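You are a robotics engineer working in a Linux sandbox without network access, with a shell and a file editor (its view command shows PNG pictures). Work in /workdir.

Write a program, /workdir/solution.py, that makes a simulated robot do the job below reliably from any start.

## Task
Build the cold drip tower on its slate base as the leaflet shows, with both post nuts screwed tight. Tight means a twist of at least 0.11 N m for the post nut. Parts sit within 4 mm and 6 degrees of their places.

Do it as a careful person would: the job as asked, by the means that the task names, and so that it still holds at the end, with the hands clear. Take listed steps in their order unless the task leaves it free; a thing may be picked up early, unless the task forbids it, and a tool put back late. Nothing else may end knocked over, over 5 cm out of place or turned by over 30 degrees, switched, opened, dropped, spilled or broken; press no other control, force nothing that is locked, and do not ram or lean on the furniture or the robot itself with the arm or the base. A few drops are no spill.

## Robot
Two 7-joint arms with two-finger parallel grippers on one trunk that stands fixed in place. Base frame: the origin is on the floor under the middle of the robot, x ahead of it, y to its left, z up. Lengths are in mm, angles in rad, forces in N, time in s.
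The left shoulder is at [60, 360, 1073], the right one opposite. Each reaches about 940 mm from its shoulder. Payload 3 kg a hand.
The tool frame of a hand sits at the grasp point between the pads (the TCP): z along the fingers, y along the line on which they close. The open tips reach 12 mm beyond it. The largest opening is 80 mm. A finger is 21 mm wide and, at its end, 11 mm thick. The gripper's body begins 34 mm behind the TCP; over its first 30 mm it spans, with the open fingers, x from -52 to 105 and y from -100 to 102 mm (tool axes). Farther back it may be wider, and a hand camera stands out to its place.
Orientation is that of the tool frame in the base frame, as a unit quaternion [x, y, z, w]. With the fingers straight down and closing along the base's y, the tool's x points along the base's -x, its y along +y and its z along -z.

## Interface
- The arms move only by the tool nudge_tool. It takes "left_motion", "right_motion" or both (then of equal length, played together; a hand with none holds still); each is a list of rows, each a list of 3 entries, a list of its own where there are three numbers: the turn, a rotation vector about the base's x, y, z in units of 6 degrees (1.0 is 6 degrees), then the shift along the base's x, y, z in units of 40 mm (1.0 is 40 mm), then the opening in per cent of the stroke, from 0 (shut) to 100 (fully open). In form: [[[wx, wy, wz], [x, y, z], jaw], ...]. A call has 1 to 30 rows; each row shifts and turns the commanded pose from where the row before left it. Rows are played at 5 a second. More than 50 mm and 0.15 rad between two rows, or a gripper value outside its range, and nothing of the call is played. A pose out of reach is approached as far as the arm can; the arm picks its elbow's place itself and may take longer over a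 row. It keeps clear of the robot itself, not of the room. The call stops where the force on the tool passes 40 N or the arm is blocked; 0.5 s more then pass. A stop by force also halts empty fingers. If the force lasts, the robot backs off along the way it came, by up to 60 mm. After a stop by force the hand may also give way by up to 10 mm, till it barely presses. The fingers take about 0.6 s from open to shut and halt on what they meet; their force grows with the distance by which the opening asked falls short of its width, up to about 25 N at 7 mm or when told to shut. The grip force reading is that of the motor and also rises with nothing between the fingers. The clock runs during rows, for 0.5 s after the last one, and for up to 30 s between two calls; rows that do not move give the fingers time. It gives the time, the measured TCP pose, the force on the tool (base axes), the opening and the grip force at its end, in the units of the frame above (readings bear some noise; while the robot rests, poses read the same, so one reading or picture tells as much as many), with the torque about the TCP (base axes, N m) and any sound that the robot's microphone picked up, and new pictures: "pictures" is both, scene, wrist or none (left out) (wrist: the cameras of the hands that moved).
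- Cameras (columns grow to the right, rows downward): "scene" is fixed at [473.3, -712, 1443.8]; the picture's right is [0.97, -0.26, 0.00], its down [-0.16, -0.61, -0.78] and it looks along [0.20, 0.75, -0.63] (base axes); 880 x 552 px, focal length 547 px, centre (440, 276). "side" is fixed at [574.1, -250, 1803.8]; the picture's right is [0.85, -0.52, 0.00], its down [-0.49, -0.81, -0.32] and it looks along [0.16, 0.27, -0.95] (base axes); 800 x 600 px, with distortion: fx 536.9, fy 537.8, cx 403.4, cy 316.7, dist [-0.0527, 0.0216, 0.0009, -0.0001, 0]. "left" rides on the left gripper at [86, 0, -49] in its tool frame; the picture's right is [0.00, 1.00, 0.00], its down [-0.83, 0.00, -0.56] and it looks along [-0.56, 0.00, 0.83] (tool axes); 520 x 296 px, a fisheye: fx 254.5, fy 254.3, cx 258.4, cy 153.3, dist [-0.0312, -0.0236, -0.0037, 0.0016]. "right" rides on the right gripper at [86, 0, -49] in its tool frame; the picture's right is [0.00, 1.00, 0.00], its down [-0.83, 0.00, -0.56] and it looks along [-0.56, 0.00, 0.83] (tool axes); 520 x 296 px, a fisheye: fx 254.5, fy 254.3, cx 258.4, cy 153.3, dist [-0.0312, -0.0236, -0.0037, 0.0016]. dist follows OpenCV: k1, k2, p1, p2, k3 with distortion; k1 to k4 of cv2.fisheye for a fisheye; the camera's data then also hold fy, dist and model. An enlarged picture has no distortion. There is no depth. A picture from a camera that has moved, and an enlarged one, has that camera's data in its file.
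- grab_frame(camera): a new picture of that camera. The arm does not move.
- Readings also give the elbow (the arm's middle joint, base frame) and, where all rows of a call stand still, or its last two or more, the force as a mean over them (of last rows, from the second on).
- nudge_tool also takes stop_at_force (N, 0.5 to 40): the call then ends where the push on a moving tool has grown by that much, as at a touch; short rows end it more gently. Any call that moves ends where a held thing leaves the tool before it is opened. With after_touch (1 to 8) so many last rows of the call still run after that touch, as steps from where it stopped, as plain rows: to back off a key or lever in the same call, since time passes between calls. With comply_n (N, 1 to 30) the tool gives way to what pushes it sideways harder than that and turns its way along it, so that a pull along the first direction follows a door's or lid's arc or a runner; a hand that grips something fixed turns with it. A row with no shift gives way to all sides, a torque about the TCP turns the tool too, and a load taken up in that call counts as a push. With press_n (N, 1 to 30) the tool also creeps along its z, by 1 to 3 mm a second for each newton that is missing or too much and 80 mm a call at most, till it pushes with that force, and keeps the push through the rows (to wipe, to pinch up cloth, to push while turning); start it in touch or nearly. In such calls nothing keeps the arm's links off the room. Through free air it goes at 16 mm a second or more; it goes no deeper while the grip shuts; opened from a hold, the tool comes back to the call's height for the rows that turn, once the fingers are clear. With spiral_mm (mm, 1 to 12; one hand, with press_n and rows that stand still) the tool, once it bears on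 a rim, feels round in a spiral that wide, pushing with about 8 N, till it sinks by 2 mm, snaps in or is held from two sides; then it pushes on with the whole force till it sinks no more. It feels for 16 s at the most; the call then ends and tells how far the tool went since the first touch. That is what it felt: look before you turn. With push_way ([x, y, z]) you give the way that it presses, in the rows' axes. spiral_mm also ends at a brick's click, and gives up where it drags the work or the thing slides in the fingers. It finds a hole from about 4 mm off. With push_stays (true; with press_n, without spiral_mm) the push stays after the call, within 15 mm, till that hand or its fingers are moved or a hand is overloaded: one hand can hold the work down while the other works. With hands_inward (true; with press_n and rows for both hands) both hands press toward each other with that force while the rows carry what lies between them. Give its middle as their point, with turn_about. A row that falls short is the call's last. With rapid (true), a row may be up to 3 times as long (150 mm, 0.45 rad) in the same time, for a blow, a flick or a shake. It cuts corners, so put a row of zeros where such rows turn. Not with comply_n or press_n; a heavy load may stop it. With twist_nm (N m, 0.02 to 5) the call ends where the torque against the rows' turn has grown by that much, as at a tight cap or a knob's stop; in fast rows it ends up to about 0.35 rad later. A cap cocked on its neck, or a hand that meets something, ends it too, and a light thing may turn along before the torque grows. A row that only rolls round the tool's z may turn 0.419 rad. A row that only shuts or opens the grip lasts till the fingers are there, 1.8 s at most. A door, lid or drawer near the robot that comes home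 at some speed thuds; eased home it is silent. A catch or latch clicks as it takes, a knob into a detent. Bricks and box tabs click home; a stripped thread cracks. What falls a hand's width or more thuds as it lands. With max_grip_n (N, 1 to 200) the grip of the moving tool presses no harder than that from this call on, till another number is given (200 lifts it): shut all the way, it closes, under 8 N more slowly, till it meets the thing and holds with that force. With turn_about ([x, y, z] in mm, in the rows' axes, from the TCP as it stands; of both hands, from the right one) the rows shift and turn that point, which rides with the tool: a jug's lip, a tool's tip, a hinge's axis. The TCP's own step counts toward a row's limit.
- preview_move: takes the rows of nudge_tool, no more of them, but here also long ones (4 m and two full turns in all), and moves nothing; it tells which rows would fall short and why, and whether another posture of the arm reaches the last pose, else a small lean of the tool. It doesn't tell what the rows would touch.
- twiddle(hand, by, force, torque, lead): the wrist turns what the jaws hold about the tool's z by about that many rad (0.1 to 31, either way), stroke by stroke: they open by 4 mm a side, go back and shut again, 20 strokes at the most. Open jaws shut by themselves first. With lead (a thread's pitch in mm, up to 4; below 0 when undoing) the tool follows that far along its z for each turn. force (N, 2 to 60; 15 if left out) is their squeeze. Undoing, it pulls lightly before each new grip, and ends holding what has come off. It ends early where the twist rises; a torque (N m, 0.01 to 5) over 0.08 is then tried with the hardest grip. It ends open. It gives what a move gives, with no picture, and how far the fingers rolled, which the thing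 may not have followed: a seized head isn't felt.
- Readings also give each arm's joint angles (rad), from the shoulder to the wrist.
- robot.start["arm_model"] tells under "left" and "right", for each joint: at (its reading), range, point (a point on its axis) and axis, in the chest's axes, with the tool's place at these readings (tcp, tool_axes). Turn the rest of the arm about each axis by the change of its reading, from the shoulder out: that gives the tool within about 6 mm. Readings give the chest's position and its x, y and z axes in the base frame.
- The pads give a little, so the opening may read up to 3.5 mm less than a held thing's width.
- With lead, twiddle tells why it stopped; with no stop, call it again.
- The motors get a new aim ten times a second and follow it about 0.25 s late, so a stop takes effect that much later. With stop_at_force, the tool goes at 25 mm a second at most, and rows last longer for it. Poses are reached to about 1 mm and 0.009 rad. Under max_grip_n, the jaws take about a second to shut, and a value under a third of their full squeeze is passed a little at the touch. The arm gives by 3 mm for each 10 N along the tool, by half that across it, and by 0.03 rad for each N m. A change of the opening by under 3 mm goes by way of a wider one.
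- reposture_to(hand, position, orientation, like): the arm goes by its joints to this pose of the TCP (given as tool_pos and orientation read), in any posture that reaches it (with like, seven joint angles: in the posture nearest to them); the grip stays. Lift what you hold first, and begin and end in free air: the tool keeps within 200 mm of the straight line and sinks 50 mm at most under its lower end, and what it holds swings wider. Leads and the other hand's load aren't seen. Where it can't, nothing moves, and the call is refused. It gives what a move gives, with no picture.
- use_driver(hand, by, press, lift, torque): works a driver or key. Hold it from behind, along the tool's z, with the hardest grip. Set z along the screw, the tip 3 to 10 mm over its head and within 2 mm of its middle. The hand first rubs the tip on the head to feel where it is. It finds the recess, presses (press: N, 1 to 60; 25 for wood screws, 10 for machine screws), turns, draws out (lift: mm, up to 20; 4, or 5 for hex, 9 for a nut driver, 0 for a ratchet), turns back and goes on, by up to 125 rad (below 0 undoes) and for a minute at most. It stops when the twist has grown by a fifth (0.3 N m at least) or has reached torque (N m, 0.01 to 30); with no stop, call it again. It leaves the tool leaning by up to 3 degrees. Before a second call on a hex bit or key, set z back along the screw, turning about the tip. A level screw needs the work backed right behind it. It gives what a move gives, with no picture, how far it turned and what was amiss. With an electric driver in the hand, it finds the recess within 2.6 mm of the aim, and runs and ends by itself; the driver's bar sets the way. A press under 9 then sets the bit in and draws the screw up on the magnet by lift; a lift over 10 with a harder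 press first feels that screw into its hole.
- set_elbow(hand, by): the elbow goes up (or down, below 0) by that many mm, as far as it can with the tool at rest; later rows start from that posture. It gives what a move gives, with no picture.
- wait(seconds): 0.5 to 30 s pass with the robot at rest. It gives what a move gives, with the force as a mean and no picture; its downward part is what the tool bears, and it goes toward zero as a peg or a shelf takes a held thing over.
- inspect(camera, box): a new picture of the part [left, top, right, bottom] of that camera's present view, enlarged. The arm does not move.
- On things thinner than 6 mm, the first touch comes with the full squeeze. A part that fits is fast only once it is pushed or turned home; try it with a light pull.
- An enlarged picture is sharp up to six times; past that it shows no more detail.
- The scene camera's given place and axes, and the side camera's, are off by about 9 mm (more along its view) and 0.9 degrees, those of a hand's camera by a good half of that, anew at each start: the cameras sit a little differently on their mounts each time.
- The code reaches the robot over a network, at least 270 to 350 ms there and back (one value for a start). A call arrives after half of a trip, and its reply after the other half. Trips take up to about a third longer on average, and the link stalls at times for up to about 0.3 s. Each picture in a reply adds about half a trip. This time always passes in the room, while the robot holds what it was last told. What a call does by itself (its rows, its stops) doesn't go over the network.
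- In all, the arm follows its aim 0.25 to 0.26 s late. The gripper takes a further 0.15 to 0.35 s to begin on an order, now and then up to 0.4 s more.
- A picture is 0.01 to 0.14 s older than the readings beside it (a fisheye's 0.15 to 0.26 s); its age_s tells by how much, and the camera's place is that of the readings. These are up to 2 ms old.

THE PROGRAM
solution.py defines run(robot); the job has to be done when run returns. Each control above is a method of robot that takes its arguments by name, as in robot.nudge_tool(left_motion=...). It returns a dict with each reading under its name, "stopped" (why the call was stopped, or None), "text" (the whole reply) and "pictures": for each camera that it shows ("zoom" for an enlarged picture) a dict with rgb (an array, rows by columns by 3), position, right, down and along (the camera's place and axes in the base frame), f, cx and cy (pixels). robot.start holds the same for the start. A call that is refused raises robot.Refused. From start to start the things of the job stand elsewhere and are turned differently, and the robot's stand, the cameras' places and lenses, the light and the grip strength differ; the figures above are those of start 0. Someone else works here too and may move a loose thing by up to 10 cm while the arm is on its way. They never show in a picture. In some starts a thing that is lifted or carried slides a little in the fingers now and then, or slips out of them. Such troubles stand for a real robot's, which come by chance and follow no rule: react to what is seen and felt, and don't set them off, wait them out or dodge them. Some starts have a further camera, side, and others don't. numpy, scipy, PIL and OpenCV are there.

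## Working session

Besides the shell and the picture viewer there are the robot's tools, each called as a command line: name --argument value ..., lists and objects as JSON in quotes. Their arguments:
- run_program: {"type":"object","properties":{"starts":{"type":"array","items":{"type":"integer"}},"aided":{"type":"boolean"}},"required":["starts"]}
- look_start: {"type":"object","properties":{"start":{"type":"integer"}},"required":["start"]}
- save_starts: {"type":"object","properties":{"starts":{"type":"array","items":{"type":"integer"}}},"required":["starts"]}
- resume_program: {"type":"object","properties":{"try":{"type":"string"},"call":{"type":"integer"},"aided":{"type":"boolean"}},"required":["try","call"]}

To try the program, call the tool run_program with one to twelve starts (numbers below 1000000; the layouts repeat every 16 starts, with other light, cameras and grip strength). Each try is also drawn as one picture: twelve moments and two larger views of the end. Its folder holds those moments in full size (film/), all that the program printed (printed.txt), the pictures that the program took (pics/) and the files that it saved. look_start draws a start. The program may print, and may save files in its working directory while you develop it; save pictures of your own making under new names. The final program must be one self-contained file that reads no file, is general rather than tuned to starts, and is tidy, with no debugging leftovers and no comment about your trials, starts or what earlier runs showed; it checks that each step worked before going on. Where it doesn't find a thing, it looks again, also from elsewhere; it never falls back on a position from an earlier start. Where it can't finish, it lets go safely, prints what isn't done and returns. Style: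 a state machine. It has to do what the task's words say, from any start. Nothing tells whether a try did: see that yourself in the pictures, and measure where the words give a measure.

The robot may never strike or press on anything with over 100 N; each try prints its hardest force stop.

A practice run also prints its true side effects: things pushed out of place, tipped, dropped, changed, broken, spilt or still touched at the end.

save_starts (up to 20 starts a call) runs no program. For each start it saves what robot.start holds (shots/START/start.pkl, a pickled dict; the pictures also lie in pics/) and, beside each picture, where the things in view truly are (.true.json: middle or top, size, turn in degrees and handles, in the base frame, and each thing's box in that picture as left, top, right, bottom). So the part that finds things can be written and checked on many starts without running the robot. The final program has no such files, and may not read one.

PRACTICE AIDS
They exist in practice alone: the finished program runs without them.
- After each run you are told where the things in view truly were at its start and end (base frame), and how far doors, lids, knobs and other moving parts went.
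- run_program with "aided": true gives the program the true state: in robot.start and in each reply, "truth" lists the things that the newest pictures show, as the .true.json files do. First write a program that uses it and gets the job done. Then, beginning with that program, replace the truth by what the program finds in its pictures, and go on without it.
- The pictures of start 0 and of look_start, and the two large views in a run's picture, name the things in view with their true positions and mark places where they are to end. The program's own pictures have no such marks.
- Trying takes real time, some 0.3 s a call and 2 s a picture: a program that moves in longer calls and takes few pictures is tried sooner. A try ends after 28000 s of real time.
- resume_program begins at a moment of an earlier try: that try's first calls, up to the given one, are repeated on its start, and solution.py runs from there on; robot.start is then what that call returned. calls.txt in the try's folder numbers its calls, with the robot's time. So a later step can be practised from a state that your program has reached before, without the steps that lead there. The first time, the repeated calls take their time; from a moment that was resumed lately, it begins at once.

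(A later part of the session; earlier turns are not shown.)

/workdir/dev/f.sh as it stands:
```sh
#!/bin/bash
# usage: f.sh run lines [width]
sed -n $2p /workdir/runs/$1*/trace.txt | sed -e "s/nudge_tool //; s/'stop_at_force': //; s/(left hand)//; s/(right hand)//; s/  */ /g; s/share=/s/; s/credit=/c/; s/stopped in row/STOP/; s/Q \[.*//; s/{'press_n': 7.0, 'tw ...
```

```bash
cd /workdir; dev/f.sh 025_start36 255,435 175 | cut -c1-175
```

```text
grasp basket #251 t=858.4 cpu=307
 v86 basket s0.82 c0.61 d=[-0.2 0.3 0. ] at=[832.5 393. 747.6] lean=[ 0. 20.8]
 #253 {6} p=[831.1, 411.8, 795.1] F=[0.6, -0.9, -0.3] M=[0.01, -0.02, -0.01] gap=71.8 
lift basket #254 t=866.1 cpu=308
 #255 {15} p=[831.9, 411.6, 830.1] F=[0.3, 0.4, -0.7] M=[-0.01, -0.01, 0.01] gap=50.1 
 v87 basket s0.85 c0.60 d=[-0.4 -0.6 0.5] at=[833. 392.2 783. ] lean=[-0.1 20.8]
 v87 basket s0.76 c0.54 d=[ 0.9 -0.8 0.1] at=[833.8 391.3 782.9] lean=[-0.5 21.1]
carry basket #256 t=869.4 cpu=308
align basket #258 t=885.7 cpu=310
 v88 basket s0.85 c0.77 d=[-0.7 0.7 0.5] at=[663.3 10.2 983. ] lean=[ 0.3 -0.2]
 v88 basket s0.83 c0.75 d=[ 0.7 -0.7 0. ] at=[664. 9.5 982.5] lean=[0. 0.1]
 v88 glass s0.87 c0.84 d=[-0.1 0.1 0. ] at=[667. 9.2 886.8] lean=[0. 0.]
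 #260 {5} p=[665.6, 10.6, 1019.8] F=[0.2, 0.3, -1.2] M=[0.03, -0.02, 0.0] gap=50.1 
 v89 basket s0.86 c0.78 d=[-0.8 0.8 0.5] at=[666.1 10.3 969.2] lean=[ 0.4 -0.2]
 v89 basket s0.76 c0.68 d=[ 0.7 -0.8 0. ] at=[666.8 9.5 968.7] lean=[0.1 0.2]
 v89 glass s0.88 c0.85 d=[-0.1 0.1 0. ] at=[667. 9.3 886.8] lean=[0. 0.]
 #262 {5} p=[665.5, 10.4, 1011.0] F=[-0.6, 0.5, -1.1] M=[0.0, 0.03, 0.02] gap=50.1 
insert basket #262 t=896.2 cpu=312 short=40.99 tool=[-46.2 -0.1 0.5]
 #263 {3.5} p=[666.2, 10.2, 970.2] F=[0.7, 0.0, 0.4] M=[-0.02, -0.01, 0.03] gap=50.1 STOP 30 : FORCE
release basket #263 t=903.9 cpu=312 short=0.19 tool=[-45.7 0.2 0.7]
verify basket #265 t=909.3 cpu=312
 TRUTH [(' basket', [665, 11, 942], 85, 0)]
 v90 basket s0.88 c0.67 d=[0.1 1. 0. ] at=[666.9 10.5 918.8] lean=[-0.1 0.1]
 v90 basket s0.88 c0.68 d=[0. 1.1 0. ] at=[666.8 10.6 918.8] lean=[0. 0.]
choose basket #267 t=909.3 cpu=313
approach spreader #267 t=909.3 cpu=313 right cost=11 step=9 from=[ 680.9 -273.7 759.7] tilt=-12
 v91 spreader s0.94 c0.81 d=[-0.7 0.5 -0.3] at=[ 680.3 -273.3 748.5] lean=[-0.1 0. ]
 #273 {6} p=[679.1, -274.4, 780.7] F=[0.5, -0.5, 0.7] M=[0.01, 0.03, -0.03] gap=33.5 
grasp spreader #273 t=941.1 cpu=314
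 v92 spreader s0.93 c0.57 d=[-0.5 0.1 0.3] at=[ 679.8 -273.2 748.7] lean=[-0.1 -0. ]
 #275 {6} p=[679.2, -273.8, 774.0] F=[-0.6, 0.2, 0.4] M=[0.02, 0.0, -0.02] gap=33.5 
lift spreader #276 t=947.8 cpu=315
 #277 {15} p=[679.0, -273.0, 808.6] F=[0.9, -0.4, -0.5] M=[0.03, 0.05, 0.01] gap=12.4 
 v93 spreader s0.90 c0.46 d=[-0.1 -0.2 0.4] at=[ 679.6 -272.5 783.2] lean=[-0.1 -0. ]
 v93 spreader s0.80 c0.41 d=[-0.3 0.1 -0. ] at=[ 679.3 -272.4 782.8] lean=[-0.4 0.2]
carry spreader #278 t=950.9 cpu=315
align spreader #280 t=964.2 cpu=316
 v94 spreader s0.91 c0.63 d=[-0.2 -0.3 0.3] at=[664.4 9.6 993.9] lean=[-0.1 -0.2]
 v94 spreader s0.88 c0.61 d=[0.3 0.4 0. ] at=[664.7 10. 993.6] lean=[-0.1 -0.2]
 v94 basket s0.82 c0.72 d=[-0.3 1.4 0. ] at=[666.5 12. 918.8] lean=[0. 0.]
 #282 {5} p=[665.6, 9.8, 1005.0] F=[0.2, -0.1, 0.3] M=[0.02, 0.01, 0.01] gap=12.4 
 v95 spreader s0.88 c0.63 d=[-0.3 -0.4 0.3] at=[666.2 10.5 979.9] lean=[-0.1 -0.2]
 v95 spreader s0.84 c0.59 d=[0.3 0.5 0. ] at=[666.5 10.9 979.6] lean=[-0.1 -0.3]
 v95 basket s0.80 c0.68 d=[-0.1 0.6 0. ] at=[666.5 12.2 918.8] lean=[0. 0.]
 #284 {5} p=[665.0, 10.9, 995.4] F=[-0.1, -0.8, 0.4] M=[0.0, -0.01, -0.02] gap=12.4 
insert spreader #284 t=974.7 cpu=318 short=10.16 tool=[ 49.7 0.1 -12.3]
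 #285 {3.5} p=[665.5, 10.8, 985.1] F=[-0.3, -0.3, 1.0] M=[-0.03, 0.02, 0.0] gap=12.4 STOP 9 : FORCE
release spreader #285 t=978.1 cpu=318 short=-0.14 tool=[ 49.7 0. -12.3]
verify spreader #287 t=984.0 cpu=318
 TRUTH [('preader', [665, 10, 970], -94, 0)]
 v96 spreader s0.96 c0.76 d=[-0.2 -0. -0. ] at=[666.2 11.5 959.8] lean=[-0. 0.]
 v96 spreader s0.96 c0.76 d=[-0.2 -0. 0. ] at=[666.2 11.5 959.8] lean=[0. 0.]
choose spreader #289 t=984.0 cpu=319
approach shelf #289 t=984.0 cpu=319 right cost=11 step=10 from=[ 826. -114.8 763.8] tilt=-22
 v97 shelf s0.96 c0.76 d=[-0.2 0.7 -0.1] at=[ 825.8 -114.1 758.7] lean=[0. 0.]
 #294 {6} p=[824.7, -139.1, 781.4] F=[-0.5, 0.7, 0.1] M=[0.02, 0.03, 0.04] gap=75.9 
grasp shelf #294 t=1007.6 cpu=320
 v98 shelf s0.92 c0.50 d=[-0.3 0.5 0.1] at=[ 825.5 -113.6 758.8] lean=[-0. 0.1]
 #296 {6} p=[824.5, -136.2, 774.5] F=[-0.6, 1.1, 0.2] M=[0.0, 0.0, 0.0] gap=75.9 
lift shelf #297 t=1015.1 cpu=321
 #298 {15} p=[824.6, -136.7, 808.8] F=[0.1, -0.2, 0.0] M=[0.0, -0.01, 0.01] gap=55.2 
 v99 shelf s0.92 c0.41 d=[-0.4 0.4 0.5] at=[ 825.1 -113.7 793.2] lean=[-0.1 -0.1]
 v99 shelf s0.89 c0.40 d=[-0.2 1.4 0.1] at=[ 825. -112.4 792.8] lean=[-0.1 -0.3]
carry shelf #299 t=1018.2 cpu=321
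align shelf #301 t=1031.7 cpu=323
 v100 shelf s0.91 c0.52 d=[ 0. -0.8 0.4] at=[ 665.4 8.8 1076.7] lean=[-0.4 0.5]
 v100 shelf s0.84 c0.49 d=[0.1 0.9 0. ] at=[ 665.6 9.7 1076.3] lean=[-0.4 0.4]
 v100 pale post s0.00 c0.00 d=[0. 0. 0.] at=[666.2 82.9 906.8] lean=[0. 0.]
 v100 pale post s0.90 c0.78 d=[0. 0.1 0. ] at=[665.9 -64.3 906.8] lean=[0. 0.]
 #303 {5} p=[665.1, -14.7, 1077.2] F=[0.4, 0.3, -0.7] M=[-0.03, 0.0, 0.01] gap=55.2 
 v101 shelf s0.88 c0.51 d=[ 0. -0.5 0.3] at=[ 665.6 9.1 1061.4] lean=[0.1 0.1]
 v101 shelf s0.86 c0.50 d=[0.1 0.8 0. ] at=[ 665.7 9.9 1061.1] lean=[ 0.1 -0. ]
 v101 pale post s0.00 c0.00 d=[-1. -1. 0.] at=[665.2 81.9 906.8] lean=[0. 0.]
 v101 pale post s0.85 c0.71 d=[ 0. -0.1 0. ] at=[666. -64.4 906.8] lean=[0. 0.]
 #305 {5} p=[665.6, -15.6, 1067.0] F=[0.5, 0.5, -0.4] M=[0.02, 0.0, -0.03] gap=55.2 
insert shelf #305 t=1042.3 cpu=324 short=26.28 tool=[ 90.1 0.6 -21.6]
 #306 {3.5} p=[665.7, -15.3, 1064.6] F=[0.0, 0.7, 0.8] M=[0.05, 0.0, 0.02] gap=55.2 STOP 6 : FORCE
 v102 shelf s0.93 c0.56 d=[-0. -1.5 0.4] at=[ 666.2 7.9 1049. ] lean=[ 0. -0.3]
 v102 shelf s0.86 c0.52 d=[0.1 0.9 0. ] at=[ 666.3 8.8 1048.7] lean=[ 0. -0.4]
 v102 pale post s0.00 c0.00 d=[-1. -1. 0.] at=[665.2 81.9 906.8] lean=[0. 0.]
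 v102 pale post s0.87 c0.71 d=[-0.1 0.1 0. ] at=[665.9 -64.2 906.8] lean=[0. 0.]
 #308 {10} p=[665.5, -15.4, 1067.6] F=[0.0, 0.0, 0.1] M=[-0.02, -0.01, 0.01] gap=55.2 
 #309 {5} p=[665.5, -14.2, 1067.1] F=[0.4, -0.3, -0.6] M=[-0.05, 0.01, 0.03] gap=55.2 
 #310 {3.5} p=[665.6, -13.7, 1065.0] F=[-0.7, 0.0, 1.3] M=[0.16, -0.02, -0.03] gap=55.2 STOP 5 : FORCE
 v103 shelf s0.92 c0.56 d=[-0.1 -1.4 0.4] at=[ 666. 8.8 1049.3] lean=[-0.3 0.1]
 v103 shelf s0.86 c0.53 d=[0. 0.7 0. ] at=[ 666. 9.4 1048.9] lean=[-0.3 0.1]
 v103 pale post s0.00 c0.00 d=[-1. -1. 0.] at=[665.2 81.9 906.8] lean=[0. 0.]
 v103 pale post s0.89 c0.72 d=[-0.2 0. 0. ] at=[665.8 -64.3 906.8] lean=[0. 0.]
 #312 {10} p=[665.4, -14.2, 1066.9] F=[-0.9, -0.5, -1.6] M=[0.01, 0.04, 0.01] gap=55.2 
 #313 {5} p=[666.2, -13.8, 1067.5] F=[0.3, -0.1, 0.6] M=[-0.01, 0.01, 0.0] gap=55.2 
 #314 {3.5} p=[666.6, -14.3, 1064.5] F=[0.4, -0.3, 0.3] M=[0.04, -0.03, 0.03] gap=55.2 STOP 5 : FORCE
 v104 shelf s0.92 c0.57 d=[-0.1 -0.5 0.4] at=[ 666.8 8.7 1049. ] lean=[ 0.1 -0.2]
 v104 shelf s0.85 c0.53 d=[-0. 0.8 0. ] at=[ 666.7 9.5 1048.5] lean=[ 0.2 -0.2]
 v104 pale post s0.00 c0.00 d=[-1. -1. 0.] at=[665.2 81.9 906.8] lean=[0. 0.]
 v104 pale post s0.88 c0.72 d=[0.2 0. 0. ] at=[666. -64.2 906.8] lean=[0. 0.]
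 #316 {10} p=[666.5, -14.0, 1066.6] F=[-0.3, -0.6, -0.8] M=[0.03, 0.01, 0.0] gap=55.2 
 #317 {5} p=[664.8, -13.3, 1068.0] F=[-0.2, 0.0, 0.0] M=[0.0, 0.02, 0.01] gap=55.2 
 #318 {3.5} p=[664.3, -13.9, 1064.7] F=[-0.4, -0.9, 0.5] M=[0.03, 0.01, -0.02] gap=55.2 STOP 5 : FORCE
 v105 shelf s0.92 c0.55 d=[ 0. -0.3 0.5] at=[ 664.8 9.5 1049.1] lean=[-0. -0.4]
 v105 shelf s0.87 c0.53 d=[0. 1.2 0. ] at=[ 664.8 10.7 1048.6] lean=[-0. -0.5]
 v105 pale post s0.00 c0.00 d=[-1. -1. 0.] at=[665.2 81.9 906.8] lean=[0. 0.]
 v105 pale post s0.83 c0.68 d=[-0.2 0.1 0. ] at=[665.7 -64.1 906.8] lean=[0. 0.]
 #320 {10} p=[664.3, -13.9, 1067.5] F=[0.0, 0.5, -0.8] M=[-0.02, -0.01, 0.0] gap=55.2 
 #321 {5} p=[666.0, -13.4, 1068.2] F=[0.4, -0.3, -0.5] M=[0.01, 0.02, -0.03] gap=55.2 
 #322 {3.5} p=[666.2, -14.1, 1064.6] F=[0.0, -0.4, 0.8] M=[-0.04, -0.02, -0.01] gap=55.2 STOP 5 : FORCE
 v106 shelf s0.89 c0.55 d=[-0. -1.4 0.7] at=[ 667. 8.8 1049.3] lean=[-0.3 -0.3]
 v106 shelf s0.83 c0.52 d=[0. 1.5 0.1] at=[ 667. 10.2 1048.6] lean=[-0.3 -0.4]
 v106 pale post s0.00 c0.00 d=[-1. -1. 0.] at=[665.2 81.9 906.8] lean=[0. 0.]
 v106 pale post s0.88 c0.72 d=[ 0.2 -0. 0. ] at=[666. -64.2 906.8] lean=[0. 0.]
 #324 {10} p=[666.2, -14.0, 1067.8] F=[-0.3, 0.3, -0.2] M=[0.01, 0.02, 0.02] gap=55.2 
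 #325 {5} p=[665.6, -15.4, 1067.5] F=[-0.8, -0.5, 0.2] M=[0.01, 0.02, -0.02] gap=55.2 
 #326 {3.5} p=[665.3, -15.9, 1064.6] F=[-0.2, 0.3, 0.2] M=[-0.01, 0.0, 0.0] gap=55.2 STOP 5 : FORCE
 v107 shelf s0.88 c0.55 d=[-0.1 -1.7 0.7] at=[ 665.7 6.7 1048.8] lean=[-0.2 -0.1]
 v107 shelf s0.84 c0.53 d=[0.1 1.4 0.1] at=[ 665.9 8.1 1048.2] lean=[-0.2 -0.3]
 v107 pale post s0.00 c0.00 d=[-1. -1. 0.] at=[665.2 81.9 906.8] lean=[0. 0.]
 v107 pale post s0.85 c0.70 d=[-0.2 0. 0. ] at=[665.8 -64.2 906.8] lean=[0. 0.]
 #328 {10} p=[665.3, -15.8, 1067.8] F=[0.2, 0.5, -0.7] M=[0.02, -0.02, 0.06] gap=55.2 
 #329 {5} p=[665.5, -15.0, 1067.3] F=[0.8, -0.3, -1.6] M=[0.01, 0.02, -0.01] gap=55.2 
PRINT insert: the shelf does not enter its seat
recover shelf #329 t=1097.0 cpu=328
 TRUTH [('r shelf', [665, 6, 1056], -90, 1)]
 #331 {15} p=[665.7, -14.0, 1091.5] F=[-0.2, 0.7, -1.6] M=[-0.05, -0.01, 0.0] gap=55.2 
carry shelf #331 t=1101.7 cpu=328
align shelf #332 t=1103.8 cpu=328
 v108 shelf s0.93 c0.59 d=[-0.2 -2.4 0.7] at=[ 665.1 7.1 1075.8] lean=[0.2 0.8]
 v108 shelf s0.87 c0.56 d=[0.1 1.8 0.1] at=[ 665.2 9. 1075.3] lean=[0.2 0.6]
 v108 pale post s0.00 c0.00 d=[-1. -1. 0.] at=[665.2 81.9 906.8] lean=[0. 0.]
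 v108 pale post s0.93 c0.81 d=[0.2 0.2 0. ] at=[666. -64. 906.8] lean=[0. 0.]
 #334 {5} p=[665.1, -13.2, 1077.1] F=[0.3, -0.1, 0.2] M=[-0.03, 0.02, 0.02] gap=55.2 
 v109 shelf s0.90 c0.55 d=[-0.2 -1.1 0.5] at=[ 665.5 8.7 1061.4] lean=[-0. 0.3]
 v109 shelf s0.87 c0.54 d=[0.1 1. 0. ] at=[ 665.5 9.6 1060.9] lean=[-0.1 0.2]
 v109 pale post s0.00 c0.00 d=[-1. -1. 0.] at=[665.2 81.9 906.8] lean=[0. 0.]
 v109 pale post s0.88 c0.74 d=[-0.1 -0. 0. ] at=[665.8 -64.1 906.8] lean=[0. 0.]
 #336 {5} p=[665.5, -13.3, 1068.5] F=[0.1, -0.7, -1.2] M=[0.01, 0.02, 0.01] gap=55.2 
insert shelf #336 t=1116.2 cpu=329 short=27.43 tool=[ 90.2 0.2 -20.3]
 #337 {3.5} p=[665.6, -13.3, 1064.6] F=[0.5, -0.8, 1.3] M=[0.02, -0.02, -0.01] gap=55.2 STOP 5 : FORCE
 v110 shelf s0.87 c0.55 d=[-0.1 -1. 0.6] at=[ 665.8 9. 1049. ] lean=[-0.1 -0. ]
 v110 shelf s0.83 c0.53 d=[0.1 1.1 0.1] at=[ 665.9 10.1 1048.5] lean=[-0.1 -0.2]
 v110 pale post s0.00 c0.00 d=[-1. -1. 0.] at=[665.2 81.9 906.8] lean=[0. 0.]
 v110 pale post s0.85 c0.69 d=[ 0.1 -0.2 0. ] at=[666. -64.2 906.8] lean=[0. 0.]
 #339 {10} p=[665.6, -13.3, 1067.8] F=[-0.7, -0.3, -0.8] M=[-0.01, -0.01, 0.02] gap=55.2 
 #340 {5} p=[665.9, -14.5, 1067.3] F=[0.3, -0.2, -0.3] M=[-0.01, 0.02, 0.01] gap=55.2 
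 #341 {3.5} p=[666.0, -14.3, 1064.6] F=[0.0, -0.1, 0.4] M=[0.05, 0.0, -0.04] gap=55.2 STOP 5 : FORCE
 v111 shelf s0.88 c0.56 d=[-0.1 -1.1 0.5] at=[ 666. 8.1 1049. ] lean=[-0. -0.]
 v111 shelf s0.87 c0.55 d=[0. 0.9 0. ] at=[ 666. 9. 1048.5] lean=[-0.1 -0.1]
 v111 pale post s0.00 c0.00 d=[-1. -1. 0.] at=[665.2 81.9 906.8] lean=[0. 0.]
 v111 pale post s0.85 c0.70 d=[-0.2 -0.1 0. ] at=[665.7 -64.2 906.8] lean=[0. 0.]
 #343 {10} p=[666.1, -14.3, 1067.2] F=[-0.1, -0.5, -0.9] M=[0.02, 0.0, -0.01] gap=55.2 
 #344 {5} p=[667.0, -14.0, 1067.9] F=[-0.5, 0.4, -1.0] M=[-0.03, -0.01, -0.01] gap=55.2 
 #345 {3.5} p=[667.0, -14.0, 1064.5] F=[0.3, -0.5, 1.1] M=[-0.02, 0.01, -0.02] gap=55.2 STOP 5 : FORCE
 v112 shelf s0.88 c0.53 d=[ 0. -0.9 0.5] at=[ 667.1 8.4 1049.2] lean=[-0. -0.1]
 v112 shelf s0.85 c0.52 d=[0.2 1.2 0.1] at=[ 667.3 9.5 1048.7] lean=[-0.1 -0.3]
 v112 pale post s0.00 c0.00 d=[-1. -1. 0.] at=[665.2 81.9 906.8] lean=[0. 0.]
 v112 pale post s0.88 c0.73 d=[-0.1 -0.1 0. ] at=[665.7 -64.3 906.8] lean=[0. 0.]
 #347 {10} p=[666.8, -13.6, 1067.8] F=[-0.1, 0.1, -1.5] M=[-0.04, -0.02, 0.01] gap=55.2 
 #348 {5} p=[664.3, -13.5, 1067.3] F=[0.4, 0.3, -0.8] M=[-0.02, 0.02, -0.01] gap=55.2 
 #349 {3.5} p=[663.9, -13.7, 1064.7] F=[0.9, 0.0, -0.2] M=[0.0, -0.02, -0.02] gap=55.2 STOP 5 : FORCE
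 v113 shelf s0.90 c0.57 d=[-0.1 -1.1 0.4] at=[ 664.7 8.6 1048.9] lean=[-0.3 -0.1]
 v113 shelf s0.86 c0.55 d=[0.1 0.8 0. ] at=[ 664.8 9.4 1048.5] lean=[-0.3 -0.2]
 v113 pale post s0.00 c0.00 d=[-1. -1. 0.] at=[665.2 81.9 906.8] lean=[0. 0.]
 v113 pale post s0.85 c0.71 d=[ 0.3 -0.1 0. ] at=[666. -64.4 906.8] lean=[0. 0.]
 #351 {10} p=[663.7, -13.1, 1067.2] F=[-0.1, 0.4, -0.4] M=[0.02, -0.04, -0.02] gap=55.2 
 #352 {5} p=[666.2, -12.9, 1066.6] F=[0.2, 0.3, -0.7] M=[0.02, -0.02, -0.02] gap=55.2 
 #353 {3.5} p=[665.2, -13.0, 1050.4] F=[0.4, -0.5, 0.3] M=[0.01, 0.0, 0.02] gap=55.2 STOP 13 : FORCE
 v114 shelf s0.59 c0.47 d=[0. 0.6 3.2] at=[ 665.9 10.6 1037.5] lean=[ 0.2 -3.2]
 v114 pale post s0.00 c0.00 d=[-1. -1. 0.] at=[665.2 81.9 906.8] lean=[0. 0.]
 v114 pale post s0.79 c0.60 d=[-0.3 -0.3 0. ] at=[665.6 -64.7 906.8] lean=[0. 0.]
 #355 {5} p=[666.1, -13.2, 1052.0] F=[0.1, 0.3, 1.3] M=[0.17, -0.01, -0.02] gap=55.2 
 #356 {11} p=[666.4, -13.0, 1050.3] F=[0.0, 0.2, 0.5] M=[0.12, 0.01, 0.0] gap=55.2 STOP 8 : FORCE
release shelf #356 t=1165.1 cpu=333 short=11.42 tool=[ 90. 0.2 -17.3]
verify shelf #358 t=1170.5 cpu=333
 TRUTH [('r shelf', [666, 8, 1041], -90, 8)]
 v115 shelf s0.31 c0.30 d=[1.4 2.3 3.6] at=[ 667.4 11.6 1028.4] lean=[-0. -0.2]
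PRINT verify: the shelf is not seen in its place
recover shelf #360 t=1170.5 cpu=333
 TRUTH [('r shelf', [666, 8, 1041], -90, 8)]
withdraw shelf #361 t=1170.5 cpu=333
 #363 {15} p=[665.7, -42.7, 1145.0] F=[-0.3, 0.5, -0.5] M=[0.04, 0.01, 0.03] gap=76.3 
recheck shelf #363 t=1181.3 cpu=333
 v116 shelf s0.43 c0.38 d=[ 0.7 -0.2 3.5] at=[ 666.7 9.2 1028.3] lean=[-0.7 -0.7]
 examine shelf [ 666. 9.4 1029.8] v117 -> [ 666.6 9.1 1033.3] 1 0.43 0.38
```

```bash
cd /workdir; ls; wc -l src/*.py dev/*.py
```

```text
dev
pics
runs
shots
solution.py
src
start0
   106 src/10_head.py
   170 src/20_shapes.py
    70 src/30_parts.py
   275 src/40_vision.py
   204 src/50_room.py
    94 src/55_search.py
   194 src/60_arm.py
   142 src/65_scout.py
   265 src/70_plan.py
   379 src/80_builder.py
     1 dev/_resume.py
     4 dev/build.py
    36 dev/cal.py
    10 dev/cal2.py
    74 dev/cal3.py
    19 dev/e1.py
    37 dev/e2.py
    15 dev/hand.py
   103 dev/hooks.py
    66 dev/lib0.py
    15 dev/mont.py
    19 dev/ov.py
    16 dev/resume.py
    29 dev/shelf.py
    12 dev/show.py
    22 dev/side.py
    11 dev/sum.py
    19 dev/sw.py
    14 dev/t_brace.py
    11 dev/t_cal.py
    24 dev/t_col.py
    23 dev/t_dim.py
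    41 dev/t_dim2.py
    13 dev/t_find.py
    12 dev/t_fk.py
    19 dev/t_gauge.py
    24 dev/t_plan.py
    23 dev/t_plan2.py
     7 dev/t_x.py
     6 dev/times.py
    26 dev/vis.py
    29 dev/x1.py
     6 dev/x2.py
    28 dev/x3.py
    50 dev/x4.py
     6 dev/x5.py
    36 dev/x6.py
    51 dev/x7.py
    20 dev/x8.py
  2876 total
```

```bash
cd /workdir; cat src/10_head.py src/20_shapes.py src/30_parts.py
```

```text
"""Builds the cold drip tower of the leaflet with two arms and their hand cameras.

The parts are found by fitting their outlines to enlarged pictures of the hand cameras. Each is
then fetched along a path that is checked against a model of the room, measured once more in the
fingers, lowered into its seat by feel, and checked by its height and by a picture.
Lengths are in mm, angles in rad, forces in N; poses are 4 x 4 matrices in the base frame.
"""
import contextlib
import itertools
from dataclasses import dataclass
from functools import cached_property

import cv2
import numpy as np
from scipy.optimize import least_squares
from scipy.sparse.csgraph import dijkstra
from scipy.spatial.transform import Rotation

# ------------------------------------------------------------------------------------- geometry

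UP = np.array([0.0, 0.0, 1.0])
DOWNWARD = np.diag([-1.0, 1.0, -1.0])
DEG = np.pi / 180


def norm(v):
    return np.linalg.norm(v, axis=-1)


def unit(v):
    return v / (norm(v)[..., None] + 1e-12)


def dot(a, b):
    return np.sum(a * b, axis=-1)


def across(v, axis):
    """The part of v that is square to a unit axis."""
    return v - dot(v, axis)[..., None] * axis


def wrap(angle):
    return (angle + np.pi) % (2 * np.pi) - np.pi


def turn(vector):
    vector = np.asarray(vector, float)
    return Rotation.from_rotvec(vector.reshape(-1, 3)).as_matrix().reshape(vector.shape + (3,))


def turn_vector(rotation):
    return Rotation.from_matrix(rotation).as_rotvec()


def turn_between(a, b):
    """The least rotation that takes the unit vector a to b."""
    axis = np.cross(a, b)
    return turn(unit(axis) * np.arctan2(norm(axis), dot(a, b))[..., None])


def frame(position=(0, 0, 0), rotation=np.eye(3)):
    position, rotation = np.asarray(position, float), np.asarray(rotation, float)
    pose = np.zeros(np.broadcast_shapes(position.shape[:-1], rotation.shape[:-2]) + (4, 4))
    pose[..., :3, :3], pose[..., :3, 3], pose[..., 3, 3] = rotation, position, 1
    return pose


def inverse(pose):
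    return np.linalg.inv(pose)


def apply(pose, points):
    """Points (n, 3) under one pose, or under each of many."""
    return points @ np.swapaxes(pose[..., :3, :3], -1, -2) + pose[..., None, :3, 3]


def spot(pose, height=0.0):
    """The point at that height on the z axis of a pose."""
    return pose[..., :3, 3] + height * pose[..., :3, 2]


def shifted(pose, shift):
    return frame(spot(pose) + shift, pose[..., :3, :3])


def lean(pose):
    return np.arccos(np.clip(pose[..., 2, 2], -1, 1))


def heading(pose):
    return np.arctan2(pose[..., 1, 0], pose[..., 0, 0])


def grid(*axes):
    return np.array(list(itertools.product(*axes)), float)


def box_around(point, reach):
    return point + grid(*[[-r, r] for r in np.broadcast_to(reach, 3)])


def steps(reach, step):
    """Evenly spaced values from -reach to reach."""
    n = int(np.ceil(reach / step))
    return np.arange(-n, n + 1) * step


# --------------------------------------------------------------------------------------- shapes

class Turned:
    """A solid of revolution about z, given by its outline as (radius, height) corners."""

    CELL = 0.25

    def __init__(self, outline, clear=False, unseen=()):
        self.outline = np.array(outline, float)
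        self.radius, self.height = self.outline.max(axis=0)
        self.clear = clear
        self.rims = np.array([c for c in outline if c[0] > 0 and c not in unseen], float)
        sides = [(a, b) for a, b in zip(outline, outline[1:])
                 if b[1] - a[1] > 2 * abs(b[0] - a[0]) and min(a[0], b[0]) > 0]
        self.sides = np.array(sides, float).reshape(-1, 2, 2)
        size = (int(self.height / self.CELL) + 3, int(self.radius / self.CELL) + 3)
        self.solid = np.zeros(size, np.uint8)
        corners = np.round((self.outline / self.CELL + [-0.5, 0.5]) * 16).astype(np.int32)
        cv2.fillPoly(self.solid, [corners], 1, shift=4)
        axis_side = cv2.copyMakeBorder(self.solid, 0, 0, 2, 0, cv2.BORDER_REPLICATE)
        self.solid = cv2.erode(axis_side, np.ones((3, 3)))[:, 2:].astype(bool)
        self.solid[[0, -1]] = self.solid[:, -1] = False
        self.drums = self._drums()

    def _drums(self):
        """A stack of cylinders (radius, bottom, top) that holds the solid."""
        drums = []
        for a, b in zip(self.outline, self.outline[1:]):
            radius = max(a[0], b[0])
            if b[1] <= a[1]:
                continue
            if drums and abs(drums[-1][0] - radius) < 1 and drums[-1][2] == a[1]:
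                drums[-1] = (max(radius, drums[-1][0]), drums[-1][1], b[1])
            else:
                drums.append((radius, a[1], b[1]))
        return drums

    def holds(self, points):
        radius = np.hypot(points[..., 0], points[..., 1]) / self.CELL
        row = np.clip(points[..., 2] / self.CELL + 1, 0, self.solid.shape[0] - 1)
        return self.solid[row.astype(int), np.minimum(radius, self.solid.shape[1] - 1).astype(int)]

    def distance(self, points):
        radius, least = np.hypot(points[..., 0], points[..., 1]), np.inf
        for r, bottom, top in self.drums:
            out, over = radius - r, np.abs(points[..., 2] - (bottom + top) / 2) - (top - bottom) / 2
            gap = np.hypot(np.maximum(out, 0), np.maximum(over, 0))
            least = np.minimum(least, gap + np.minimum(np.maximum(out, over), 0))
        return least

    def edges(self, eye, spacing):
        """Points and directions of the rims, and of the sides as they stand out against an eye."""
        lines = [circle(0, 0, z, r, spacing) for r, z in self.rims]
        away = np.hypot(eye[0], eye[1])
        for (r0, z0), (r1, z1) in self.sides:
            if away > 1.2 * max(r0, r1):
                for sign in (-1, 1):
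                    angle = np.arctan2(eye[1], eye[0]) + sign * np.arccos(r0 / away)
                    way = np.array([np.cos(angle), np.sin(angle), 0])
                    lines.append(segment(way * r0 + UP * z0, way * r1 + UP * z1, spacing))
        return tuple(np.concatenate(part) for part in zip(*lines))

    @cached_property
    def marks(self):
        """A few points, spread through the solid, at which to judge its colour."""
        heights, radii = np.nonzero(self.solid)
        bulk = np.cumsum(radii + 1.0)
        chosen = np.searchsorted(bulk, (np.arange(14) + 0.5) / 14 * bulk[-1])
        angle, radii = 2.4 * np.arange(14), 0.9 * radii[chosen]
        return self.CELL * np.column_stack([radii * np.cos(angle), radii * np.sin(angle), heights[chosen]])

    def hull(self, border):
        """Points that enclose the solid with a border."""
        return np.vstack([circle(0, 0, z, self.radius + border, 10)[0] for z in (-border, self.height + border)])

    def depth(self, up):
        """How far the solid reaches below its middle when up, in its own frame, points upward."""
        return np.max(self.outline[:, 0] * np.hypot(up[0], up[1]) - (self.outline[:, 1] - self.height / 2) * up[2])

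    def leans(self):
        """The angles from upright at which the solid can rest on a table."""
        hull = cv2.convexHull(np.vstack([self.outline, self.outline * [-1, 1]]).astype(np.float32))[:, 0]
        sides = np.roll(hull, -1, axis=0) - hull
        return np.unique(np.abs(np.arctan2(sides[:, 1], sides[:, 0]))[norm(sides) > 9.5].round(2))

    @cached_property
    def balls(self):
        """Spheres (x, y, z, radius) that stand for the solid while it is carried."""
        balls = []
        for r, bottom, top in self.drums:
            size = min(r, 8.0) if r > 14 else r
            inset = min(0.7 * size, (top - bottom) / 2)
            count = 1 if size == r else 12
            for z in np.linspace(bottom + inset, top - inset, int((top - bottom) / 12) + 1):
                for angle in np.arange(count) * 2 * np.pi / count:
                    balls.append([(r - size) * np.cos(angle), (r - size) * np.sin(angle), z, size])
        return np.array(balls)


class Slab:
    """A block, long along x, with round holes (x, radius) and raised rims (radius, height)."""

    clear = False

    def __init__(self, length, width, height, holes, rims=()):
        self.half = np.array([length, width, height]) / 2
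        self.height, self.radius = height, np.hypot(length, width) / 2
        self.holes, self.rims = holes, rims
        x, y, z = self.half
        self.balls = grid(np.linspace(5 - x, x - 5, 15), [5 - y, 0, y - 5], [z], [z + 1])
        self.marks = grid(np.linspace(8 - x, x - 8, 6), [8 - y, y - 8], [height])

    def distance(self, points):
        out = np.abs(points - UP * self.half[2]) - self.half
        return norm(np.maximum(out, 0)) + np.minimum(out.max(axis=-1), 0)

    def holds(self, points):
        inside = self.distance(points) < -0.25
        for x, r in self.holes:
            inside &= np.hypot(points[..., 0] - x, points[..., 1]) > r + 0.25
        return inside

    def edges(self, eye, spacing):
        corners = self.half * [[1, 1, 2], [1, -1, 2], [-1, -1, 2], [-1, 1, 2]]
        lines = [segment(a * level, b * level, 2 * spacing)
                 for a, b in zip(corners, np.roll(corners, 1, axis=0))
                 for level in ([1, 1, 1], [1, 1, 0])[:1 if self.rims else 2]]
        lines += [circle(x, 0, self.height, r, spacing / 2) for x, r in self.holes]
        lines += [circle(0, 0, z, r, spacing) for r, z in self.rims]
        return tuple(np.concatenate(part) for part in zip(*lines))

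    def hull(self, border):
        return box_around(UP * self.half[2], self.half + border)

    def depth(self, up):
        return self.half @ np.abs(up)

    def leans(self):
        return [0.0]


def circle(x, y, z, radius, spacing):
    count = max(8, int(2 * np.pi * radius / spacing))
    angle = np.arange(count) * 2 * np.pi / count
    way = np.stack([np.cos(angle), np.sin(angle), 0 * angle], axis=1)
    return np.array([x, y, z]) + radius * way, np.cross(UP, way)


def segment(a, b, spacing):
    count = max(1, int(norm(b - a) / spacing))
    share = (np.arange(count)[:, None] + 0.5) / count
    return a + share * (b - a), np.tile(unit(b - a), (count, 1))


def in_the_way(shape, points, eye):
    """Whether the shape, in its own frame, lies between each of the points and the eye."""
    way = unit(eye - points)
    middle = UP * shape.height / 2
    reach = np.hypot(shape.radius, shape.height / 2)
    nearest = dot(middle - points, way)
    half = np.sqrt(np.maximum(reach ** 2 - dot(points - middle, points - middle) + nearest ** 2, 0))
    start, end = np.maximum(nearest - half, 0.4), np.minimum(nearest + half, norm(eye - points))
    some = end > start
    share = np.linspace(0, 1, 44) ** 1.7
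    along = start[some, None] + share * (end - start)[some, None]
    hidden = np.zeros(len(points), bool)
    hidden[some] = shape.holds(points[some, None] + along[..., None] * way[some, None]).any(axis=1)
    return hidden


# ---------------------------------------------------------------------------------------- parts

POST_X = 74.0
SHAPES = {
    "base": Slab(200, 110, 30, [(-POST_X, 4.5), (POST_X, 4.5)], [(33.5, 36.2), (31.3, 36.2)]),
    "shelf": Slab(184, 56, 10, [(-POST_X, 4.5), (POST_X, 4.5), (0, 19)]),
    "dark post": Turned([(0, 0), (1.9, 0), (3.8, 3), (3.8, 24), (10.9, 24), (10.9, 142), (3.8, 142),
                         (3.8, 163), (1.9, 166), (0, 166)], unseen=[(3.8, 3), (3.8, 163)]),
    "pale post": Turned([(0, 0), (10.9, 0), (10.9, 118), (3.85, 118), (3.85, 140.5), (3, 142), (0, 142)],
                        unseen=[(3.85, 140.5)]),
    "carafe": Turned([(0, 0), (29, 0), (29, 78), (26.5, 78), (26.5, 5), (0, 5)], clear=True),
    "funnel": Turned([(5, 0), (23.7, 0), (25.7, 2), (25.7, 7), (29, 7), (29, 17), (24, 17), (5, 2)]),
    "glass": Turned([(0, 0), (6, 0), (18, 10), (18, 20), (25, 20), (25, 70), (22.5, 70), (22.5, 24),
                     (0, 24)], clear=True, unseen=[(6, 0), (18, 10), (18, 20)]),
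    "basket": Turned([(0, 0), (19.7, 0), (21.7, 2), (21.7, 38), (26, 38), (26, 48), (19, 48), (19, 20),
                      (0, 20)], unseen=[(19, 20), (19.7, 0), (21.7, 38)]),
    "spreader": Turned([(0, 0), (16.5, 0), (18, 2), (18, 6.8), (26.1, 6.8), (26.1, 9.8), (7, 9.8), (7, 21.9),
                        (0, 21.9)], unseen=[(18, 2)]),
    "nut": Turned([(0, 0), (10.3, 0), (10.3, 5.7), (13.7, 5.7), (13.7, 15.7), (11.05, 19.7), (0, 19.7)]),
    "tank": Turned([(0, 0), (6, 0), (18, 10), (18, 20), (29, 20), (29, 90), (26.5, 90), (26.5, 24),
                    (0, 24)], clear=True, unseen=[(6, 0), (18, 10), (18, 20)]),
    "lid": Turned([(3.5, 0), (24.2, 0), (25.7, 2), (25.7, 7), (29.1, 7), (29.1, 18), (7, 18), (3.5, 14)]),
    "needle": Turned([(0, 0), (0.8, 0), (2.6, 6), (2.6, 88), (8.8, 88), (8.8, 102), (0, 102)],
                     unseen=[(0.8, 0), (2.6, 6)]),
    "shelf rest": Slab(170, 50, 10, []),
    "ring": Turned([(18.7, 0), (24.8, 0), (24.8, 20.3), (18.7, 20.3)], unseen=[(18.7, 0)]),
    "post stand": Turned([(4.5, 0), (13.5, 0), (13.5, 22), (4.5, 22)]),
    "peg": Turned([(0, 0), (4, 0), (4, 14), (0, 14)]),
    "needle stand": Turned([(3.7, 0), (11.4, 0), (11.4, 40), (3.7, 40)]),
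    "needle in its stand": Turned([(0, 0), (11.4, 0), (11.4, 40), (2.6, 40), (2.6, 88), (8.8, 88),
                                   (8.8, 102), (0, 102)]),
    "turning hand": Turned([(0, 0), (50, 0), (50, 30), (118, 30), (118, 170), (150, 170), (150, 300), (0, 300)]),
}
STANDS = {"dark post": "post stand", "pale post": "peg", "needle": "needle stand", "shelf": "shelf rest",
          "glass": "ring", "tank": "ring"}
RAISED = {"shelf": 10.0}

# Lightness, redness and blueness against the mat, and how much the lightness may vary.
TINTS = {
    "dark post": (-1.3, 0.37, -0.3, 0.35), "pale post": (-0.35, 0.1, -0.23, 0.3),
    "shelf": (-1.0, 0.34, -0.26, 0.3), "carafe": (-0.75, 0.28, -0.3, 0.4),
    "funnel": (-0.1, 0.0, 0.0, 0.2), "basket": (-0.7, 0.0, 0.0, 0.5),
    "spreader": (-0.7, 0.48, -0.44, 0.7), "nut": (-1.3, 0.0, 0.05, 0.4),
    "tank": (-0.7, -0.33, 0.31, 0.45), "lid": (-1.05, 0.3, -0.21, 0.3),
    "needle": (-0.65, 0.22, -0.68, 0.55), "needle in its stand": (-0.55, 0.2, -0.38, 0.5),
    "ring": (-0.55, 0.2, -0.3, 0.4),
}


@dataclass(eq=False)
class Thing:
    kind: str
    pose: np.ndarray

    @property
    def shape(self):
        return SHAPES[self.kind]

    @property
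    def middle(self):
        return spot(self.pose, self.shape.height / 2)

    def distance(self, points):
        return self.shape.distance((points - spot(self.pose)) @ self.pose[:3, :3])

    def hides(self, points, eye):
        local = apply(inverse(self.pose), np.vstack([points, eye]))
        return in_the_way(self.shape, local[:-1], local[-1])
```

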